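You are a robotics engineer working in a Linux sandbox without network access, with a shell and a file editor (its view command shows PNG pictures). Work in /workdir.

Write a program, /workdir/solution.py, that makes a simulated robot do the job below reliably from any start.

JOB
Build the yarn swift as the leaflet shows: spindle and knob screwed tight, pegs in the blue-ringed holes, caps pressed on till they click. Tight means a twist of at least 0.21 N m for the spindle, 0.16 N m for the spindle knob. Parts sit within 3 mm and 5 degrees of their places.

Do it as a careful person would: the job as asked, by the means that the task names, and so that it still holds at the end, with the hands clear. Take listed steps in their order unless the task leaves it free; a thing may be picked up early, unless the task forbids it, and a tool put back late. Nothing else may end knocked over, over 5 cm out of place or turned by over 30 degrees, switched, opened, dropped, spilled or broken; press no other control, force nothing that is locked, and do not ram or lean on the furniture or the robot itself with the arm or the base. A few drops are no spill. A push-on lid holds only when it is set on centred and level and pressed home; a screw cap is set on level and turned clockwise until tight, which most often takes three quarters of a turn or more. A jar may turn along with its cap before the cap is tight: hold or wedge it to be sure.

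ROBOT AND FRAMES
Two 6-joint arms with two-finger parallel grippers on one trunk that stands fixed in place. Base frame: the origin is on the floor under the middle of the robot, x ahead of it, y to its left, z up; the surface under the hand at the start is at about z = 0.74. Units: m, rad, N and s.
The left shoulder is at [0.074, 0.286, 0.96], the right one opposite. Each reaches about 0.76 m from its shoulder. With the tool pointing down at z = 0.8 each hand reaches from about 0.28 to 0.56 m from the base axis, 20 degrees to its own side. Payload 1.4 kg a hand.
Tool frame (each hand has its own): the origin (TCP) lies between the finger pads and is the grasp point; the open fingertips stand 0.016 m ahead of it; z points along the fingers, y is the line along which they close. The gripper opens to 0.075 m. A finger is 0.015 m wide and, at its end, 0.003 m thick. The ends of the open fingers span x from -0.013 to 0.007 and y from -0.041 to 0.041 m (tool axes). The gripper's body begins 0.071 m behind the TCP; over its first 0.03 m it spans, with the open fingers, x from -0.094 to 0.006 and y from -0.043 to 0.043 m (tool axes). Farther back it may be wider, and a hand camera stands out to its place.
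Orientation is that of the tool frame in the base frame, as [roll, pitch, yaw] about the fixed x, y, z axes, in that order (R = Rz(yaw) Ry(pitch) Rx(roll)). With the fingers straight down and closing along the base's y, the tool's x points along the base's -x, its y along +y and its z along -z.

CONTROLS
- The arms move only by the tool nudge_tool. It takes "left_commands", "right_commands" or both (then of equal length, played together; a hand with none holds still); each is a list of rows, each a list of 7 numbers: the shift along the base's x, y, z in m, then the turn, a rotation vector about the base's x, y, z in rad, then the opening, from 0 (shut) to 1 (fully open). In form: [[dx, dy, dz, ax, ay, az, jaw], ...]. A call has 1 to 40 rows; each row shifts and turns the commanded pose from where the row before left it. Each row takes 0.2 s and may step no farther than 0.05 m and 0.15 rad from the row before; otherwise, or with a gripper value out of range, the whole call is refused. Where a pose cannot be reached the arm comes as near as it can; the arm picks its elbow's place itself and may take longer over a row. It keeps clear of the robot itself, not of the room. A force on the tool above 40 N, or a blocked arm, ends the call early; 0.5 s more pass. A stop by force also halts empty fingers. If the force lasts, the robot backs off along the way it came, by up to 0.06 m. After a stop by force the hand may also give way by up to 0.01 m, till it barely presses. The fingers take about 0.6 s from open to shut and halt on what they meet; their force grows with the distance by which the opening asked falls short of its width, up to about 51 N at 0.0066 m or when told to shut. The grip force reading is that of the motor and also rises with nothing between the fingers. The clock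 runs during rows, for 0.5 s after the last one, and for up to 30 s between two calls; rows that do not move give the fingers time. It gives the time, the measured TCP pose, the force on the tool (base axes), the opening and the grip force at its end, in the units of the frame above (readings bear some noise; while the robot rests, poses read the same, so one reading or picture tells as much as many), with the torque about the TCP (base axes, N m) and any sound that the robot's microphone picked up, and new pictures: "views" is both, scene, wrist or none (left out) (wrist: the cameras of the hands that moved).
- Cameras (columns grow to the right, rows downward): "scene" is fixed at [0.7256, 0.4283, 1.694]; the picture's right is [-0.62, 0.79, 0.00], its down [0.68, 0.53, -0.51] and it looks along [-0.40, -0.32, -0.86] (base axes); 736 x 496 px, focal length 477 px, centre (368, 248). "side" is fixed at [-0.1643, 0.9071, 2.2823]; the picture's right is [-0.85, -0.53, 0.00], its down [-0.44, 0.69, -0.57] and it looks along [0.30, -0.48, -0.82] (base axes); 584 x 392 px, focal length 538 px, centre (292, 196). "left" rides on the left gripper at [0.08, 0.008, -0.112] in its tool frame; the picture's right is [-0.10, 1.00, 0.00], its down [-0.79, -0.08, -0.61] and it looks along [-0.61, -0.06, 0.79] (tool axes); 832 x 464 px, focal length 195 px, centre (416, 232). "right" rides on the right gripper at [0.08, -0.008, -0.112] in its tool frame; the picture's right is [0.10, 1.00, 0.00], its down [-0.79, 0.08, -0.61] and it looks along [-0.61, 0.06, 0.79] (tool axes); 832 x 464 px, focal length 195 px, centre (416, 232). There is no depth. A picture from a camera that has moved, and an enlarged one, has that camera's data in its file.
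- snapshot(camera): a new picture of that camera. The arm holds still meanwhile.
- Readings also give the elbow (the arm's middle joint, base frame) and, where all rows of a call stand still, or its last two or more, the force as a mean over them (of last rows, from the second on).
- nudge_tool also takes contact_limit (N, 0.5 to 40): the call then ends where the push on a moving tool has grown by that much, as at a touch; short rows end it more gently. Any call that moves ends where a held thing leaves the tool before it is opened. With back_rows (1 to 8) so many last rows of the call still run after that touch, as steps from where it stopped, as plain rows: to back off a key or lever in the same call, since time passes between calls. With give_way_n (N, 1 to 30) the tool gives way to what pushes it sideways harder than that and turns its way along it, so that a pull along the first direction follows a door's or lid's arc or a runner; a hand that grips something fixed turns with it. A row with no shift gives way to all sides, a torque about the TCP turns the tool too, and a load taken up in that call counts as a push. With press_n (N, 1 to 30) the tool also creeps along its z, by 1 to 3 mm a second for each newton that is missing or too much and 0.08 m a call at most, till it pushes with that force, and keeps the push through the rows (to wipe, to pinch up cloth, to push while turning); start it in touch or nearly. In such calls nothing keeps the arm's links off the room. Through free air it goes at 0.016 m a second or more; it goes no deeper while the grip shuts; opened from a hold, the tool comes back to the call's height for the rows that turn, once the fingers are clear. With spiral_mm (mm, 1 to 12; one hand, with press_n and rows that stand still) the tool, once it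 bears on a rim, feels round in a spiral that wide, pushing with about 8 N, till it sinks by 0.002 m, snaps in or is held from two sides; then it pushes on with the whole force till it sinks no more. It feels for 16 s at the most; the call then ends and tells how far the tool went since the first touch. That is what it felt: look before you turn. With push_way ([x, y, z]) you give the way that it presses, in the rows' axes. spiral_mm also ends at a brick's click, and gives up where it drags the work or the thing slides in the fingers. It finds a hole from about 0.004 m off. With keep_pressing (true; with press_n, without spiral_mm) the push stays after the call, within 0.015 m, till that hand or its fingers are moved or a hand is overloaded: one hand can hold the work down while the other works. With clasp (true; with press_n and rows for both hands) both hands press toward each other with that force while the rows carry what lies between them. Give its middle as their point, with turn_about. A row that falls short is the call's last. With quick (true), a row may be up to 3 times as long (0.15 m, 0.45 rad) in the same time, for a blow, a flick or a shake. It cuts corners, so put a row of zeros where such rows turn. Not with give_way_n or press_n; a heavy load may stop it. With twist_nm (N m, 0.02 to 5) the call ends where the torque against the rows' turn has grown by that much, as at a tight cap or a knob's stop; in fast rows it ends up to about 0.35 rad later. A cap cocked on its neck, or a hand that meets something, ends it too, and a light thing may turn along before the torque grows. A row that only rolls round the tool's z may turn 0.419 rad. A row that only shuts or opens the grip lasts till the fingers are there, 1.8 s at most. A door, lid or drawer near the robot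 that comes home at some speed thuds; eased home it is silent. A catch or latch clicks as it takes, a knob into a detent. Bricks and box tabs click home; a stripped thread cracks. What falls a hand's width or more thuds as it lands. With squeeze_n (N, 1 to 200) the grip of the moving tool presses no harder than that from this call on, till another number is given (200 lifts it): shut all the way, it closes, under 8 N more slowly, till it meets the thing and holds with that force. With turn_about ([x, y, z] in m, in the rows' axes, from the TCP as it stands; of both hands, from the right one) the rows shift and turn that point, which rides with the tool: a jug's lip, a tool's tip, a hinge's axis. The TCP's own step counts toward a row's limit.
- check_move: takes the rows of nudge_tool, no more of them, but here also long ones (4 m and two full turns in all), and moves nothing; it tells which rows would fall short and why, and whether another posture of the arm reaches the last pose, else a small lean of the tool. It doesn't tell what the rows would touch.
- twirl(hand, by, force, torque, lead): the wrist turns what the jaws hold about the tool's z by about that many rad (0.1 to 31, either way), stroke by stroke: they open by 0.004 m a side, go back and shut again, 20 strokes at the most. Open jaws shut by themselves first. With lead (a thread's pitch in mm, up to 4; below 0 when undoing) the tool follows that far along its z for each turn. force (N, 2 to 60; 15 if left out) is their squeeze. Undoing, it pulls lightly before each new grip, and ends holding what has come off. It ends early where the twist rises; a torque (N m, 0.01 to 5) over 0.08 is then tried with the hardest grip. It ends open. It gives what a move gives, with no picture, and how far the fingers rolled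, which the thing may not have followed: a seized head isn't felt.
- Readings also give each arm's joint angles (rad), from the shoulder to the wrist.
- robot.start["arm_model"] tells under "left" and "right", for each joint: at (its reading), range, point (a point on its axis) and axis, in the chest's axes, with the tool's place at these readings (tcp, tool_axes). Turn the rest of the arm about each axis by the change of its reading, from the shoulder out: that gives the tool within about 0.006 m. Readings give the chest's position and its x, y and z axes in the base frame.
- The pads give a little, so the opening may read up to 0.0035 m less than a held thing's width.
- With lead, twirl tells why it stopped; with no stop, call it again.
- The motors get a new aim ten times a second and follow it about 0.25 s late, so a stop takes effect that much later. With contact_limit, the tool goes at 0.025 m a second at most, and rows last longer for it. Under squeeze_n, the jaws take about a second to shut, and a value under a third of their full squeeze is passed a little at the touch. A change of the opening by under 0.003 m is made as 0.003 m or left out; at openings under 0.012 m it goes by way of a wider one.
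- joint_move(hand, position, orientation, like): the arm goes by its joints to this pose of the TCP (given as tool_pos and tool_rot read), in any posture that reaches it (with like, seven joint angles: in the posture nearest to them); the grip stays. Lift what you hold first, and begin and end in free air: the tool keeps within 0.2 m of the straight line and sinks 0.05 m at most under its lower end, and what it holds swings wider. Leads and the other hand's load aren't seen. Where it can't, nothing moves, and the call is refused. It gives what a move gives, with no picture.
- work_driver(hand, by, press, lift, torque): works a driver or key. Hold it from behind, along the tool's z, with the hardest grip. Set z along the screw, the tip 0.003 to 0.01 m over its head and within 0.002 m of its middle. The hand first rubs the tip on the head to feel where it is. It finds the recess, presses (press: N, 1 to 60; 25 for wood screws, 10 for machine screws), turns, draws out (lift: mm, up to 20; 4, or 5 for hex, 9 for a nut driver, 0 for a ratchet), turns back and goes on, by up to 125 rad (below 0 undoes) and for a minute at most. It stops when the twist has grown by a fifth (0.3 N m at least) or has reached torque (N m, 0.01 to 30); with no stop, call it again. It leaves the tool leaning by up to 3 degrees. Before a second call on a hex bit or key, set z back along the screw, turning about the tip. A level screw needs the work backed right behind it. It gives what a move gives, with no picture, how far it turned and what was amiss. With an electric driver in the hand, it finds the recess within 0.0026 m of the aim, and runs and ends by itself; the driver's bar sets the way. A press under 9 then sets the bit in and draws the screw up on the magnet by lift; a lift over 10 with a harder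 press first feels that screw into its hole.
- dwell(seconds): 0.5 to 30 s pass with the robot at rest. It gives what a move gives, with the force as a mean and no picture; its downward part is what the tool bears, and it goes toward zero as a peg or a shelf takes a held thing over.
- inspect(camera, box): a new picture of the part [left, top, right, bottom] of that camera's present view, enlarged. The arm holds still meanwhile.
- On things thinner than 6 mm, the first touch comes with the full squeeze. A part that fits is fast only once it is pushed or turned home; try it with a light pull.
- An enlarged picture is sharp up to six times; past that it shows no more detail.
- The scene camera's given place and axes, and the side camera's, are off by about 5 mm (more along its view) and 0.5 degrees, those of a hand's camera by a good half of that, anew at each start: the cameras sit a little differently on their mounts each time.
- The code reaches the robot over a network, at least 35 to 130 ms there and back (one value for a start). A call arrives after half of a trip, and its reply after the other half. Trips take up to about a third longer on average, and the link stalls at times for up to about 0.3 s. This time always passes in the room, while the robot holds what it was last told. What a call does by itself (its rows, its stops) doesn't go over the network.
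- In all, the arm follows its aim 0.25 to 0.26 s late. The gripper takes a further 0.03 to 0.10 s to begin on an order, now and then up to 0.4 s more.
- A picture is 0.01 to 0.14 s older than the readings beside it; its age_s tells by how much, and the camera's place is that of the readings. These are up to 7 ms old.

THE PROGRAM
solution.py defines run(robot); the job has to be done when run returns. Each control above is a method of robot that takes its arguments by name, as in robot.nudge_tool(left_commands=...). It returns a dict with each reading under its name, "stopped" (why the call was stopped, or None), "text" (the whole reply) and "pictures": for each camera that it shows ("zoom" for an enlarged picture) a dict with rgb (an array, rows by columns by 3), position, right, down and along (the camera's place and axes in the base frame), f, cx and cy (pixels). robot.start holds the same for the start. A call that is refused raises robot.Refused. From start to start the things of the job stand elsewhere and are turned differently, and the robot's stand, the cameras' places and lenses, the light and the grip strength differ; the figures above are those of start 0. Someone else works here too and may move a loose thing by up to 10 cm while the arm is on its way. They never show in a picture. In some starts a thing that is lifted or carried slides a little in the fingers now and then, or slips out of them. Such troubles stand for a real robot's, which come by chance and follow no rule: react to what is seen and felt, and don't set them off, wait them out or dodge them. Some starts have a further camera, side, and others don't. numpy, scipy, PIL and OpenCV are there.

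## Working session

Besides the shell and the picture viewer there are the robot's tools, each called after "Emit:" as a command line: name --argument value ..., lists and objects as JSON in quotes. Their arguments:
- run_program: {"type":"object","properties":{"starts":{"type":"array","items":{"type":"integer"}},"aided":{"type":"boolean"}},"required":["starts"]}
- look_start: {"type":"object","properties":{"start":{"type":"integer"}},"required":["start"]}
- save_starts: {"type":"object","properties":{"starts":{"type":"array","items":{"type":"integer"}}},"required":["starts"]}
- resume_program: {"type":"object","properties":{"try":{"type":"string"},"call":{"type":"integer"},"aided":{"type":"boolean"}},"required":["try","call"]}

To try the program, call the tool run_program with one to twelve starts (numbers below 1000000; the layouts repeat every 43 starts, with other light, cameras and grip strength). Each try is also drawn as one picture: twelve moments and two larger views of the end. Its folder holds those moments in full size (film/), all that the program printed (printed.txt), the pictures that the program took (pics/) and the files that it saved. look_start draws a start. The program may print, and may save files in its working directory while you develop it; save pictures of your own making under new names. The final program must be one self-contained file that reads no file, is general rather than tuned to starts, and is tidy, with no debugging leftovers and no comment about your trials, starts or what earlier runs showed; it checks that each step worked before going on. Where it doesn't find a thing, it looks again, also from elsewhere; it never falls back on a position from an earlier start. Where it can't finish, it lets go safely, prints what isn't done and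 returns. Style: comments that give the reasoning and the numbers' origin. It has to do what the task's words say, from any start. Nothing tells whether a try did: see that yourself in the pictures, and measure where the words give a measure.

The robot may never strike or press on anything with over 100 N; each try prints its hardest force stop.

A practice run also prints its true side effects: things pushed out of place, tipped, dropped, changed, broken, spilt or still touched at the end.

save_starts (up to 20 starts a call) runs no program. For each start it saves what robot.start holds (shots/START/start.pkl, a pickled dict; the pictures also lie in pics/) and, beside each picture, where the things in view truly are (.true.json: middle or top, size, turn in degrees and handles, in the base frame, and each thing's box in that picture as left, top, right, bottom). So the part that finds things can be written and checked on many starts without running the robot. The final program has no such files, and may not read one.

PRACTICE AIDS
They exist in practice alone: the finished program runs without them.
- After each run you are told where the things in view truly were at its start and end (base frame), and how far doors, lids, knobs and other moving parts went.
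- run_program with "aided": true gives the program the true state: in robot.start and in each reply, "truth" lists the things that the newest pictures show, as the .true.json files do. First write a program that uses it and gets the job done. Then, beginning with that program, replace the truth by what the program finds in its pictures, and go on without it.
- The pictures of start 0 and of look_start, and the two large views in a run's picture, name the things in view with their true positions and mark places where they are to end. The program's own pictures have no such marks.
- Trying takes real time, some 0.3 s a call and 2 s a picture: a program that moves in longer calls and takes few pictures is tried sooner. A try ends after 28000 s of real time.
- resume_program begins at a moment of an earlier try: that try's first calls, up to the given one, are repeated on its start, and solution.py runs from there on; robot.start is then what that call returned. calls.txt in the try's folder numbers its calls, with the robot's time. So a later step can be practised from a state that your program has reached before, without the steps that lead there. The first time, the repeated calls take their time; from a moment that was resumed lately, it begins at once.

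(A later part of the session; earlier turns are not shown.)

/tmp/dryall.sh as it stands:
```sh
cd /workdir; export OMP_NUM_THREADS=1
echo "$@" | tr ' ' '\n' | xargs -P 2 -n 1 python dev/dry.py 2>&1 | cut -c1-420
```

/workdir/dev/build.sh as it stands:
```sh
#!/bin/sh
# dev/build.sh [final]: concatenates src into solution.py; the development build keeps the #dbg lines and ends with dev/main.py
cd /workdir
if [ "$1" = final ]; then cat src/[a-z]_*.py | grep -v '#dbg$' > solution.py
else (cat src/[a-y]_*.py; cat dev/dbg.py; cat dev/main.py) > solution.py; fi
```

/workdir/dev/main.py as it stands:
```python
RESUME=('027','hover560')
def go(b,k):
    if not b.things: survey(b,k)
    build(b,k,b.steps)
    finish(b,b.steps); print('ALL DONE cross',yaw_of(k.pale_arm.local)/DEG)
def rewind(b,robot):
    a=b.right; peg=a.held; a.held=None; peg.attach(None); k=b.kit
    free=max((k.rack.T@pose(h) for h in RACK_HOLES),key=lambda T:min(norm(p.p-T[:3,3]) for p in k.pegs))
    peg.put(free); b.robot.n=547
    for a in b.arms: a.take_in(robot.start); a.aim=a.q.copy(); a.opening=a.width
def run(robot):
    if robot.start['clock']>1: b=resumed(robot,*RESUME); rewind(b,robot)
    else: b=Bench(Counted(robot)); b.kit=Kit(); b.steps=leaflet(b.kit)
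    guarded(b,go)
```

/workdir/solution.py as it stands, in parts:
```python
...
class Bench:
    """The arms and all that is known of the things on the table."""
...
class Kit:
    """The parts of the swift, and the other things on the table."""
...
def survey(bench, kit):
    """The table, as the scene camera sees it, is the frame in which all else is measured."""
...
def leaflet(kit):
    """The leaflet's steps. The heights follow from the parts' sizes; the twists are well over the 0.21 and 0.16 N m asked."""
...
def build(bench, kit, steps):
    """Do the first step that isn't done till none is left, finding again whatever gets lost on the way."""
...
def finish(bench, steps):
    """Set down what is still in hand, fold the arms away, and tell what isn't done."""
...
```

```bash
cd /workdir; cat src/i_plan.py; cat dev/mock.py dev/dry.py
```

```text
# ---------------------------------------------------------------- choosing grips and places

@functools.cache
def grips(shape):
    """Ways to hold a part: the hand's poses in its frame, and a cost for the less firm ones.

    A round part is taken at heights (mm) on its axis. A bar is taken just beside its notch, where the fingers
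    clear the bar that crosses it, or farther out if need be; 9 or 4 mm deep; from its top or from a side.
    The hand may lean about the line between its pads.
    """
    options = []
    if shape.is_round:
        heights = {SPINDLE: (10, 32), BUSH: (6,), KNOB: (16,), CAP: (10,), PEG: (80, 60)}[shape]
        for z, lean in itertools.product(heights, np.arange(-165, 181, 15) * DEG):
            # The fingertips stay 2.8 mm short of the part's far end, on which it may be standing.
            tips = 2.8 + 7.5 * abs(np.cos(lean)) + 6 * abs(np.sin(lean))
            z = max(z, tips) if np.cos(lean) > 0 else min(z, shape.high[2] / MM - tips)
            options.append((pose(Z * z * MM, rot(Y * lean) @ DOWN), 0))
            # A part that lies by a plate's edge may leave room for the fingers only 4 mm higher up.
            if abs(np.cos(lean)) < 0.75:
                options.append((options[-1][0] @ pose(-Z * 0.004), 1.5))
    else:
        section = shape.solids[0].corners.max(0) - shape.solids[0].middle
        for (x, cost), (roll, depth), lean in itertools.product(
                ((33, 0), (-46, 0.2), (60, 0.8), (-70, 1), (-100, 2.5)), ((0, 9), (0, 4), (90, 12), (-90, 12)), np.arange(-45, 46, 15) * DEG):
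            top = section[1 if roll else 2]
            z = max(top - depth * MM, (2.8 + 7.5 * np.cos(lean) + 6 * abs(np.sin(lean))) * MM - top)
            options.append((pose(Z * section[2], rot(X * roll * DEG)) @ pose([x * MM, 0, z], rot(Y * lean) @ DOWN), cost + 0.8 * (depth < 5)))
    holds, costs = np.array([pad @ pose(-PAD) for pad, _ in options]), np.array([cost for _, cost in options])
    # Nothing but the pads may meet the part.
    free = [room([Body("hand", hand_shape(round(width_of(shape, hold) / MM) + 3), hold)], [Body("part", shape)], 0.01) > 0.5 * MM for hold in holds]
    return holds[free], costs[free]


def width_of(shape, hold):
    """How wide the part is where the pads of this hold meet it."""
    if not shape.is_round:
        return np.ptp(shape.solids[0].corners[:, np.abs(hold[:3, 1]).argmax()])
    z = apply(hold, PAD)[2]
    return 2 * max([solid.corners[:, 1].max() for solid in shape.solids
                    if solid.corners[:, 2].min() < z + 5 * MM and solid.corners[:, 2].max() > z - 5 * MM], default=0)


def spins(shape):
    """The turns about its z that leave a part as it was, clockwise from above."""
    return np.array([flat(np.zeros(3), -a) for a in np.arange(0, 360, 15 if shape.is_round else 180) * DEG])


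def nearest_spin(shape, goal, T):
    """Of the poses that are as good as the goal, the one nearest to T."""
    if shape.is_round:
        return pose(goal[:3, 3], swing(T[:3, 2], goal[:3, 2]) @ T[:3, :3])
    return max(goal @ spins(shape), key=lambda option: option[:3, 0] @ T[:3, 0])


def on_mat(table, points, margin):
    return np.all(np.abs(apply(inv(table.T), points))[:, :2] < TABLE.high[:2] - margin)


def lowest(poses, corners):
    """The lowest corner's height at each pose, given a row of poses and a set of corners for each hold."""
    return np.einsum("hsj,hcj->hsc", poses[..., 2, :3], corners).min(-1) + poses[..., 2, 3]


class Stances:
    """Hand poses of one arm, a row of them for each hold, and what each costs.

    Reach and the height above the table are worked out for all at once. Room among the obstacles, on
    the way down from rise above as well, is slow to work out, so that is done only when asked.
    """

    def __init__(self, arm, poses, costs, widths, obstacles, rise, sides=(0.004,)):
        self.arm, self.poses, self.widths, self.obstacles, self.sides = arm, poses, widths, obstacles, sides
        self.low, self.high = arm.joints_for(poses), arm.joints_for(backed_off(poses, rise))
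        ease = np.minimum(slack(self.low), slack(self.high))
        corners = np.array([hand_shape(round((width + 2 * sides[-1]) / MM)).corners for width in widths])
        above = lowest(poses, corners) - TABLE_TOP
        tilt = np.arccos(np.clip(-poses[..., 2, 2], -1, 1))
        # Postures in which something went wrong are shunned.
        costs = costs + sum(3 * np.exp(-np.sum((self.low - q) ** 2, -1) / 0.3 ** 2) for q in arm.mishaps)
        self.costs = np.where((ease > 0.04) & (above > 0.8 * MM) & (tilt < 70 * DEG),
                              costs + 0.15 / np.abs(ease) + tilt ** 2 + 0.1 * self.low[..., 5] ** 2 + 1.5 * MM / np.abs(above), np.inf)
        self.openings = np.zeros(self.costs.shape)

    def check(self, hold, spin):
        """Add the costs of a hidden view and of a tight squeeze, with the jaws opened less widely if that helps.

        False if that was done before.
        """
        if self.openings[hold, spin] or self.costs[hold, spin] == np.inf:
            return False
        low, high, options = self.low[hold, spin], self.high[hold, spin], []
        for side in self.sides:
            opening, gap = min(FULL_OPENING, self.widths[hold] + 2 * side), 0.01
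            for share in (0, 0.25, 0.6, 1):
                gap = gap if gap < 1 * MM else room(self.arm.outline(low + (high - low) * share, opening)[:3], self.obstacles, gap)
            options.append((4 * MM / gap - 0.4 + (self.sides[0] - side) / (3 * MM) if gap >= 1 * MM else np.inf, opening))
            if options[-1][0] < 1.3:
                break
        cost, self.openings[hold, spin] = min(options)
        eye = (self.arm.true_tcp(high) @ self.arm.mount)[:3, 3]
        sight = apply(self.poses[hold, spin], PAD) + 0.02 * np.array([X, -X, Y, -Y]) - eye
        self.costs[hold, spin] += cost + 6 * np.mean(trace(self.obstacles, eye, unit(sight))[0] < np.linalg.norm(sight, axis=1) - 0.03)
        return True

    def best(self, hold=0):
        """The cheapest checked stance of a hold: its cost, the hand's pose and the opening."""
        while self.check(hold, spin := self.costs[hold].argmin()):
            pass
        return self.costs[hold, spin], self.poses[hold, spin], self.openings[hold, spin]

    def stroke(self, hold=0):
        """The longest run of neighbouring stances, up to 150 degrees, that are all free."""
        count = self.costs.shape[1]
        for spin in range(count):
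            self.check(hold, spin)
        runs = [list(itertools.takewhile(lambda spin: self.costs[hold, spin] < 5, np.arange(first, first + 11) % count))
                for first in range(count)]
        return max(runs, key=lambda run: np.sum(1 / self.costs[hold, run] + 1))


class Goal:
    """Where a part is to go: a pose on a target body, and the play that it has there.

    They first touch at the height entry above that; a thread or a snap holds the part up at the height
    catch. A screw is to be tightened to twist (N m).
    """

    def __init__(self, target, local, entry=0.0, catch=0.0, twist=0.0, play=None):
        self.target, self.local, self.entry, self.catch, self.twist, self.play = target, local, entry, catch, twist, play

    @property
    def T(self):
        return self.target.T @ self.local


class Plan:
    """The cheapest way to bring a part to its goal, setting it down on the way where one grip won't do.

    Setting down passes a part from hand to hand, turns it, or stands it up: let go within 20 degrees
    of a resting tilt, it rights itself. A bar would tip onto its side only beyond 59 degrees, so it is given 40.
    """

    def __init__(self, bench, body, goal):
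        self.bench, self.body, self.shape, self.goal = bench, body, body.shape, goal
        self.holds, self.costs = grips(body.shape)
        self.obstacles = [thing for thing in bench.things if not thing.rides_on(body)] + [bench.stand]
        self.at_goal = [self.giving(arm, self.holds) for arm in bench.arms]
        self.stops = []

    def stances(self, arm, poses, costs, holds, *more):
        return Stances(arm, poses, costs, [width_of(self.shape, hold) for hold in holds], self.obstacles, *more)

    def taking(self, arm, T):
        if self.shape.is_round:
            # This spin makes one pair of the stances close their fingers level.
            T = T @ flat(np.zeros(3), np.arctan2(T[2, 1], T[2, 0]))
        poses = T @ spins(self.shape) @ self.holds[:, None]
        askew = np.abs(poses[..., 2, 1])
        return self.stances(arm, poses, self.costs[:, None] + np.where(askew < 0.7, 3 * askew ** 2, np.inf), self.holds, 0.05, (0.007, 0.003))

    def giving(self, arm, holds):
        return self.stances(arm, self.goal.T @ spins(self.shape) @ holds[:, None], 0, holds, self.goal.entry + 0.015)

    def setting(self, arm, holds, T):
        level = T @ spins(self.shape) @ holds[:, None]
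        if self.shape.is_round:
            options = [(level @ pose(R=rot(Y * lean * DEG)), 0.2, abs(lean) / (3 if self.shape is PEG else 12)) for lean in (0, -10, 10, -20, 20)]
        else:
            options = [(T @ spins(self.shape) @ pose(R=rot(X * roll * DEG)) @ holds[:, None], 0.8, abs(roll) / 10) for roll in (0, -40, 40)]
        poses = np.hstack([poses for poses, _, _ in options])
        costs = np.hstack([np.where(np.abs(poses[..., 2, 1]) < askew, cost, np.inf) for poses, askew, cost in options])

        # Where the fingertips would meet the table first, the part may drop the last few millimetres.
        parts = poses @ np.linalg.inv(holds)[:, None]
        tips = np.array([hand_shape(round(width_of(self.shape, hold) / MM) + 8).corners for hold in holds])
        bottom = parts[..., 2, 3] + (parts[..., 2, :3] @ self.shape.corners.T).min(-1)
        drop = (bottom + 2 * MM - lowest(poses, tips)).clip(0)
        poses[..., :2, 3] += T[:2, 3] - parts[..., :2, 3]
        poses[..., 2, 3] += TABLE_TOP + drop - bottom
        return self.stances(arm, poses, costs + np.where(drop < 5 * MM, drop / (2.5 * MM), np.inf), holds, 0.04)

    def add_stops(self, count):
        """Draw resting poses on the open mat, at an easy distance from one of the arms, till there are so many."""
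        bench, shape = self.bench, self.shape
        tilts = {SPINDLE: (0, 0, 105), KNOB: (0, 0, 90), CAP: (0, 0, 90), PEG: (90,)}.get(shape, (0,))
        for attempt in range(3000):
            if len(self.stops) >= count:
                break
            turn = rot(Z * bench.random.uniform(0, 2 * np.pi)) @ rot(Y * bench.random.choice(tilts) * DEG)
            middle = bench.arms[attempt % 2].foot[:3, 3] + rot(Z * bench.random.uniform(-1.2, 1.2))[0] * bench.random.uniform(0.25, 0.55)
            middle[2] = TABLE_TOP - ((shape.corners - shape.middle) @ turn[2]).min()
            ghost = Body("ghost", shape, pose(middle - turn @ shape.middle, turn))
            margin = 0.05 - attempt * 1e-5
            if on_mat(self.obstacles[0], apply(ghost.T, shape.corners), margin) and room([ghost], self.obstacles[1:], margin) >= margin:
                self.stops.append((ghost.T, [self.setting(arm, self.holds, ghost.T) for arm in bench.arms],
                                   [self.taking(arm, ghost.T) for arm in bench.arms]))

    # A route is its cost and a chain of (stances, hold): taking, setting down, taking again, ..., giving.

    def route_by(self, takings, held):
        return min(((3 + cost + routes[hold][0], [(stances, hold)] + routes[hold][1]) for stances, routes in zip(takings, held)
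                    for hold, cost in enumerate(stances.costs.min(1))), key=lambda route: route[0])

    def routes(self):
        """The best routes to the goal from each arm and hold, and from each stop."""
        held = [[(cost, [(stances, hold)]) for hold, cost in enumerate(stances.costs.min(1))] for stances in self.at_goal]
        for _ in range(3):
            lying = [self.route_by(takings, held) for _, _, takings in self.stops]
            for (_, settings, _), (rest, chain) in zip(self.stops, lying):
                for stances, routes in zip(settings, held):
                    costs = stances.costs.min(1) + rest
                    for hold in np.flatnonzero(costs < [route[0] for route in routes]):
                        routes[hold] = costs[hold], [(stances, hold)] + chain
        return held, lying

    def search(self, best_route):
        """Check the route that seems best till it stays so; where it is dear, draw more stops and try again."""
        for count, content in ((0, 10), (20, 18), (50, 28), (100, 1000)):
            self.add_stops(count)
            while True:
                cost, chain = best_route()
                if cost > content:
                    break
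                if not any([stances.check(hold, stances.costs[hold].argmin()) for stances, hold in chain]):
                    print(f"plan {self.body.name} {cost:.1f} stops {len(self.stops)}", [(st.arm.side[0], h, round(angle(st.poses[h, st.costs[h].argmin()][:3, 2], -Z) / DEG), round(st.costs[h].min(), 1).item()) for st, h in chain])  #dbg
                    return chain[0]
        raise Trouble(f"no grip brings the {self.body.name} to its place")

    def first_grip(self):
        """The arm, the hand's pose and the opening with which to take the part from where it lies."""
        takings = [self.taking(arm, self.body.T) for arm in self.bench.arms]
        stances, hold = self.search(lambda: self.route_by(takings, self.routes()[0]))
        return stances.arm, *stances.best(hold)[1:]

    def any_stop(self, arm):
        """The hand's pose at which to set down what it holds, when nothing more is to be done with it."""
        self.add_stops(30)
        cost, hand, _ = min((self.setting(arm, arm.grasp[None], T).best() for T, _, _ in self.stops), key=lambda best: best[0])
        if cost == np.inf:
            raise Trouble(f"no place to set the {self.body.name} down")
        return hand

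    def next_place(self, arm):
        """For the hold that the arm really has: the hand's pose to go to, and whether that is at the goal."""
        holds = arm.grasp[None]
        giving, settings = self.giving(arm, holds), []

        def best_route():
            settings.extend(self.setting(arm, holds, T) for T, _, _ in self.stops[len(settings):])
            return min([(giving.costs.min(), [(giving, 0)])] + [
                (stances.costs.min() + rest, [(stances, 0)] + chain) for stances, (rest, chain) in zip(settings, self.routes()[1])],
                key=lambda route: route[0])

        stances, _ = self.search(best_route)
        return stances.best()[1], stances is giving
"""Kinematics-only stand-in for the robot: catches crashes without a simulator run."""
import sys,os,runpy; sys.path.insert(0,'/workdir/dev')
from lib import *
class Mock:
    class Refused(Exception): pass
    def __init__(s,n):
        s.start=pickle.load(open(f'/workdir/shots/{n}/start.pkl','rb')); s.r={k:v for k,v in s.start.items() if k!='pictures'}; s.calls=0; s.pics=0; s.r['stopped']=None
    def nudge_tool(s,**k):
        s.calls+=1; s.r=dict(s.r)
        for side in('left','right'):
            rows=k.get(side+'_commands')
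            if rows is None: continue
            s.r['clock']+=.2*len(rows)
            assert 1<=len(rows)<=40
            T=pose(s.r[side+'_tool_pos'],Rotation.from_euler('xyz',s.r[side+'_tool_rot']).as_matrix())
            for r in rows:
                assert norm(r[:3])<=.05 and norm(r[3:6])<=.15 and 0<=r[6]<=1,r
                T=stepped(T,np.array(r[:6]))
            s.r[side+'_tool_pos']=list(T[:3,3]); s.r[side+'_tool_rot']=list(Rotation.from_matrix(T[:3,:3]).as_euler('xyz')); s.r[side+'_grip_width']=max(r[6]*.075,.03)
        s.r['clock']+=.6
        return s.r
    def twirl(s,**k): return s.r
    def dwell(s,**k): return s.r
    def blank(s,c):
        s.pics+=1; p=dict(s.start['pictures'][c]); p['rgb']=np.full_like(p['rgb'],100); return p
    def snapshot(s,camera): return {'pictures':{camera:s.blank(camera)}}
    def inspect(s,camera,box): return {'pictures':{'zoom':s.blank(camera)}}
if __name__=='__main__':
    n=int(sys.argv[1]); d=f'/tmp/mock_start{n}'; os.makedirs(d,exist_ok=True); os.chdir(d)
    m=Mock(n); t=time.time(); runpy.run_path('/workdir/solution.py')['run'](m); print('calls',m.calls,'pics',m.pics,'clock',m.r['clock'],'cpu',time.time()-t)
"""Dry run: belief = truth, ideal arm. Checks logic and planning. usage: dry.py start [side]"""
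import sys,os,io,contextlib; sys.path.insert(0,'/workdir/dev')
import lib
from lib import *
from mock import Mock
G=lib.__dict__
def make(s,side=False):
    m=Mock(s); m.r['text']=''; m.start['text']=''; m.n=0
    b=Bench(m); k=b.kit=Kit(); TL=truthlist(s); T={t['name']:t for t in TL}
    rack=np.array(T['peg rack']['centre']) if 'peg rack' in T else np.array(T['bar rest']['centre'])-[.04,.67,0]
    rest=rack+[.04,.67,0]
    b.things=[Body('table',TABLE,pose([rest[0]+.16,rest[1]-.335,.74]))]
    k.rack.shape=RACK; k.rack.put(pose([*rack[:2],.74])); k.rest.put(pose([*rest[:2],.74])); k.leaflet.put(flat([rest[0]+.24,rest[1]-.37,.74],-.2))
    b.things+=[k.leaflet,k.rack,k.rest]
    for body,hole in zip(k.pegs,RACK_HOLES): body.put(k.rack.T@pose(hole)); b.things.append(body)
    caps=[t for t in TL if t['name']=='peg cap']
    for body,t in [(x,T.get(NAMES[x.name])) for x in(k.pale_foot,k.dark_foot,k.pale_arm,k.dark_arm,k.spindle,k.bush,k.knob)]+list(itertools.zip_longest(k.caps,caps[:4])):
        if t is None: t=dict(centre=rack+[-.05,.14+.04*len(b.things)%3*.02,0],yaw=0,tilt=0); print('made up',body.name)
        R=rot(Z*t['yaw']*DEG)@rot(X*t['tilt']*DEG)
        if side and body is k.pale_arm: R=rot(Z*.1)@rot(X*90*DEG); t=dict(centre=rest+[0,.15,0])
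        body.put(pose(np.array(t['centre'])-R@body.shape.middle,R))
        body.put(shifted(body.T,-Z*gaps_under(apply(body.T,body.shape.points),b.things).min())); b.things.append(body)
    for x in b.things: x.play=spread(1,1,1,1)
    b.steps=leaflet(k); return b,k
def patch(b):
    def look(self,arm,at,points): return {x:1.0 for x in at}
    Bench.look=look; G['examine']=lambda bench,arm,body:True; G['mark']=lambda *a:None
    def steer(self,path,pace=1.0,press=None):
        self.run(path,pace)
    def push(self,force): self.sounds+='snap'
    Arm.push=push
    Arm.steer=steer
    nudge=b.robot.nudge_tool
    def nudge_tool(**kw):
        r=nudge(**kw); b.robot.n+=1
        for a in b.arms:
            if a.side+'_commands' in kw:
                w=kw[a.side+'_commands'][-1][6]*.075
                if w==0:
                    x=a.held or min(b.things[4:],key=lambda x:x.shape.gap(apply(inv(x.T)@a.hand.T,PAD[None]),1)); w=width_of(x.shape,inv(x.T)@a.hand.T)
                r[a.side+'_grip_width']=w
        return r
    b.robot.nudge_tool=nudge_tool
    def turn(arm,stroke,goal,far):
        arm.steer([arm.joints_for(T) for T in stroke]); return 0.01 if far else 1
    G['turn']=turn
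    sd=G['set_down']
    def set_down(bench,arm,hand):
        x=arm.held; sd(bench,arm,hand)
        if x.shape is SPINDLE and angle(x.axis,Z)>1:
            h=unit(x.axis*[1,1,0]); x.put(turned(x.T,swing(x.axis,h*np.sin(105*DEG)+Z*np.cos(105*DEG)),x.middle))
        x.put(shifted(x.T,-Z*gaps_under(apply(x.T,x.shape.points),b.things).min()))
    G['set_down']=set_down
if __name__=='__main__':
    s=int(sys.argv[1]); b,k=make(s,len(sys.argv)>2); patch(b); t=time.time(); out=io.StringIO()
    with contextlib.redirect_stdout(out):
        try:
            for a in b.arms: park(b,a)
            build(b,k,b.steps); k.pale_arm.local=k.pale_arm.local@pose(R=rot(Z*.2)); build(b,k,b.steps); clear_hands(b); print('ALL DONE')
        except Exception as e: print('CRASH',repr(e),' < '.join(f'{t.name}:{t.lineno}' for t in traceback.extract_tb(e.__traceback__)[::-1][:6]))
    open(f'/tmp/dry{s}.txt','w').write(out.getvalue())
    import re
    L=out.getvalue().split('\n'); o=[]
    for l in L:
        m=re.search(r'plan (.*?) ([\d.]+) stops (\d+) (.*)',l)
        if m and "', 0," not in m[4][:10] and (float(m[2])>6.5): o.append(f'{m[1]} {m[2]}/{m[4].count("(")//2-m[4].count("int64")//2}')
        if re.search('CRASH|DONE|anew|LOST|CROSS|Not done',l): o.append(l[:200])
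    o=[x for i,x in enumerate(o) if x not in o[:i] and 'CROSS' not in x]
    print(s,f'{time.time()-t:.0f}s',L[0][:42],'; '.join(o))
```

```bash
cd /workdir; cat > src/z_run.py <<'EOF'


def run(robot):
    bench, kit = Bench(robot), Kit()
    steps = leaflet(kit)
    try:
        survey(bench, kit)
        build(bench, kit, steps)
    except Exception as error:
        print("Giving up:", repr(error))
    finish(bench, steps)
EOF
sh dev/build.sh final; python3 -m py_compile solution.py && wc -l solution.py; python3 -m pyflakes solution.py 2>&1 | head; grep -n "print(" solution.py; sh dev/build.sh; sh /tmp/dryall.sh 0 2 7 13
```

```text
2233 solution.py
python3.13: No module named pyflakes
2206:            print("Starting the step anew:", trouble)
2220:            print("The hands aren't clear yet:", trouble)
2222:    print("Not done: " + ", ".join(name + f" ({count} times)" * (count > 1) for name, count in left.items()) if left else "The swift is built.")
2232:        print("Giving up:", repr(error))
0 20s site 0.1 None from [ 0.36 -0.01] spindle 10.7/1; ALL DONE
2 20s site 1.2 (array([ 0.38, -0.01]), 90) from  spindle 8.7/1; ALL DONE
7 19s site 1.7 (array([ 0.38, -0.01]), 90) from  spindle 8.8/1; ALL DONE
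13 21s site 1.6 (array([ 0.38, -0.01]), 90) from  spindle 6.7/1; ALL DONE
```

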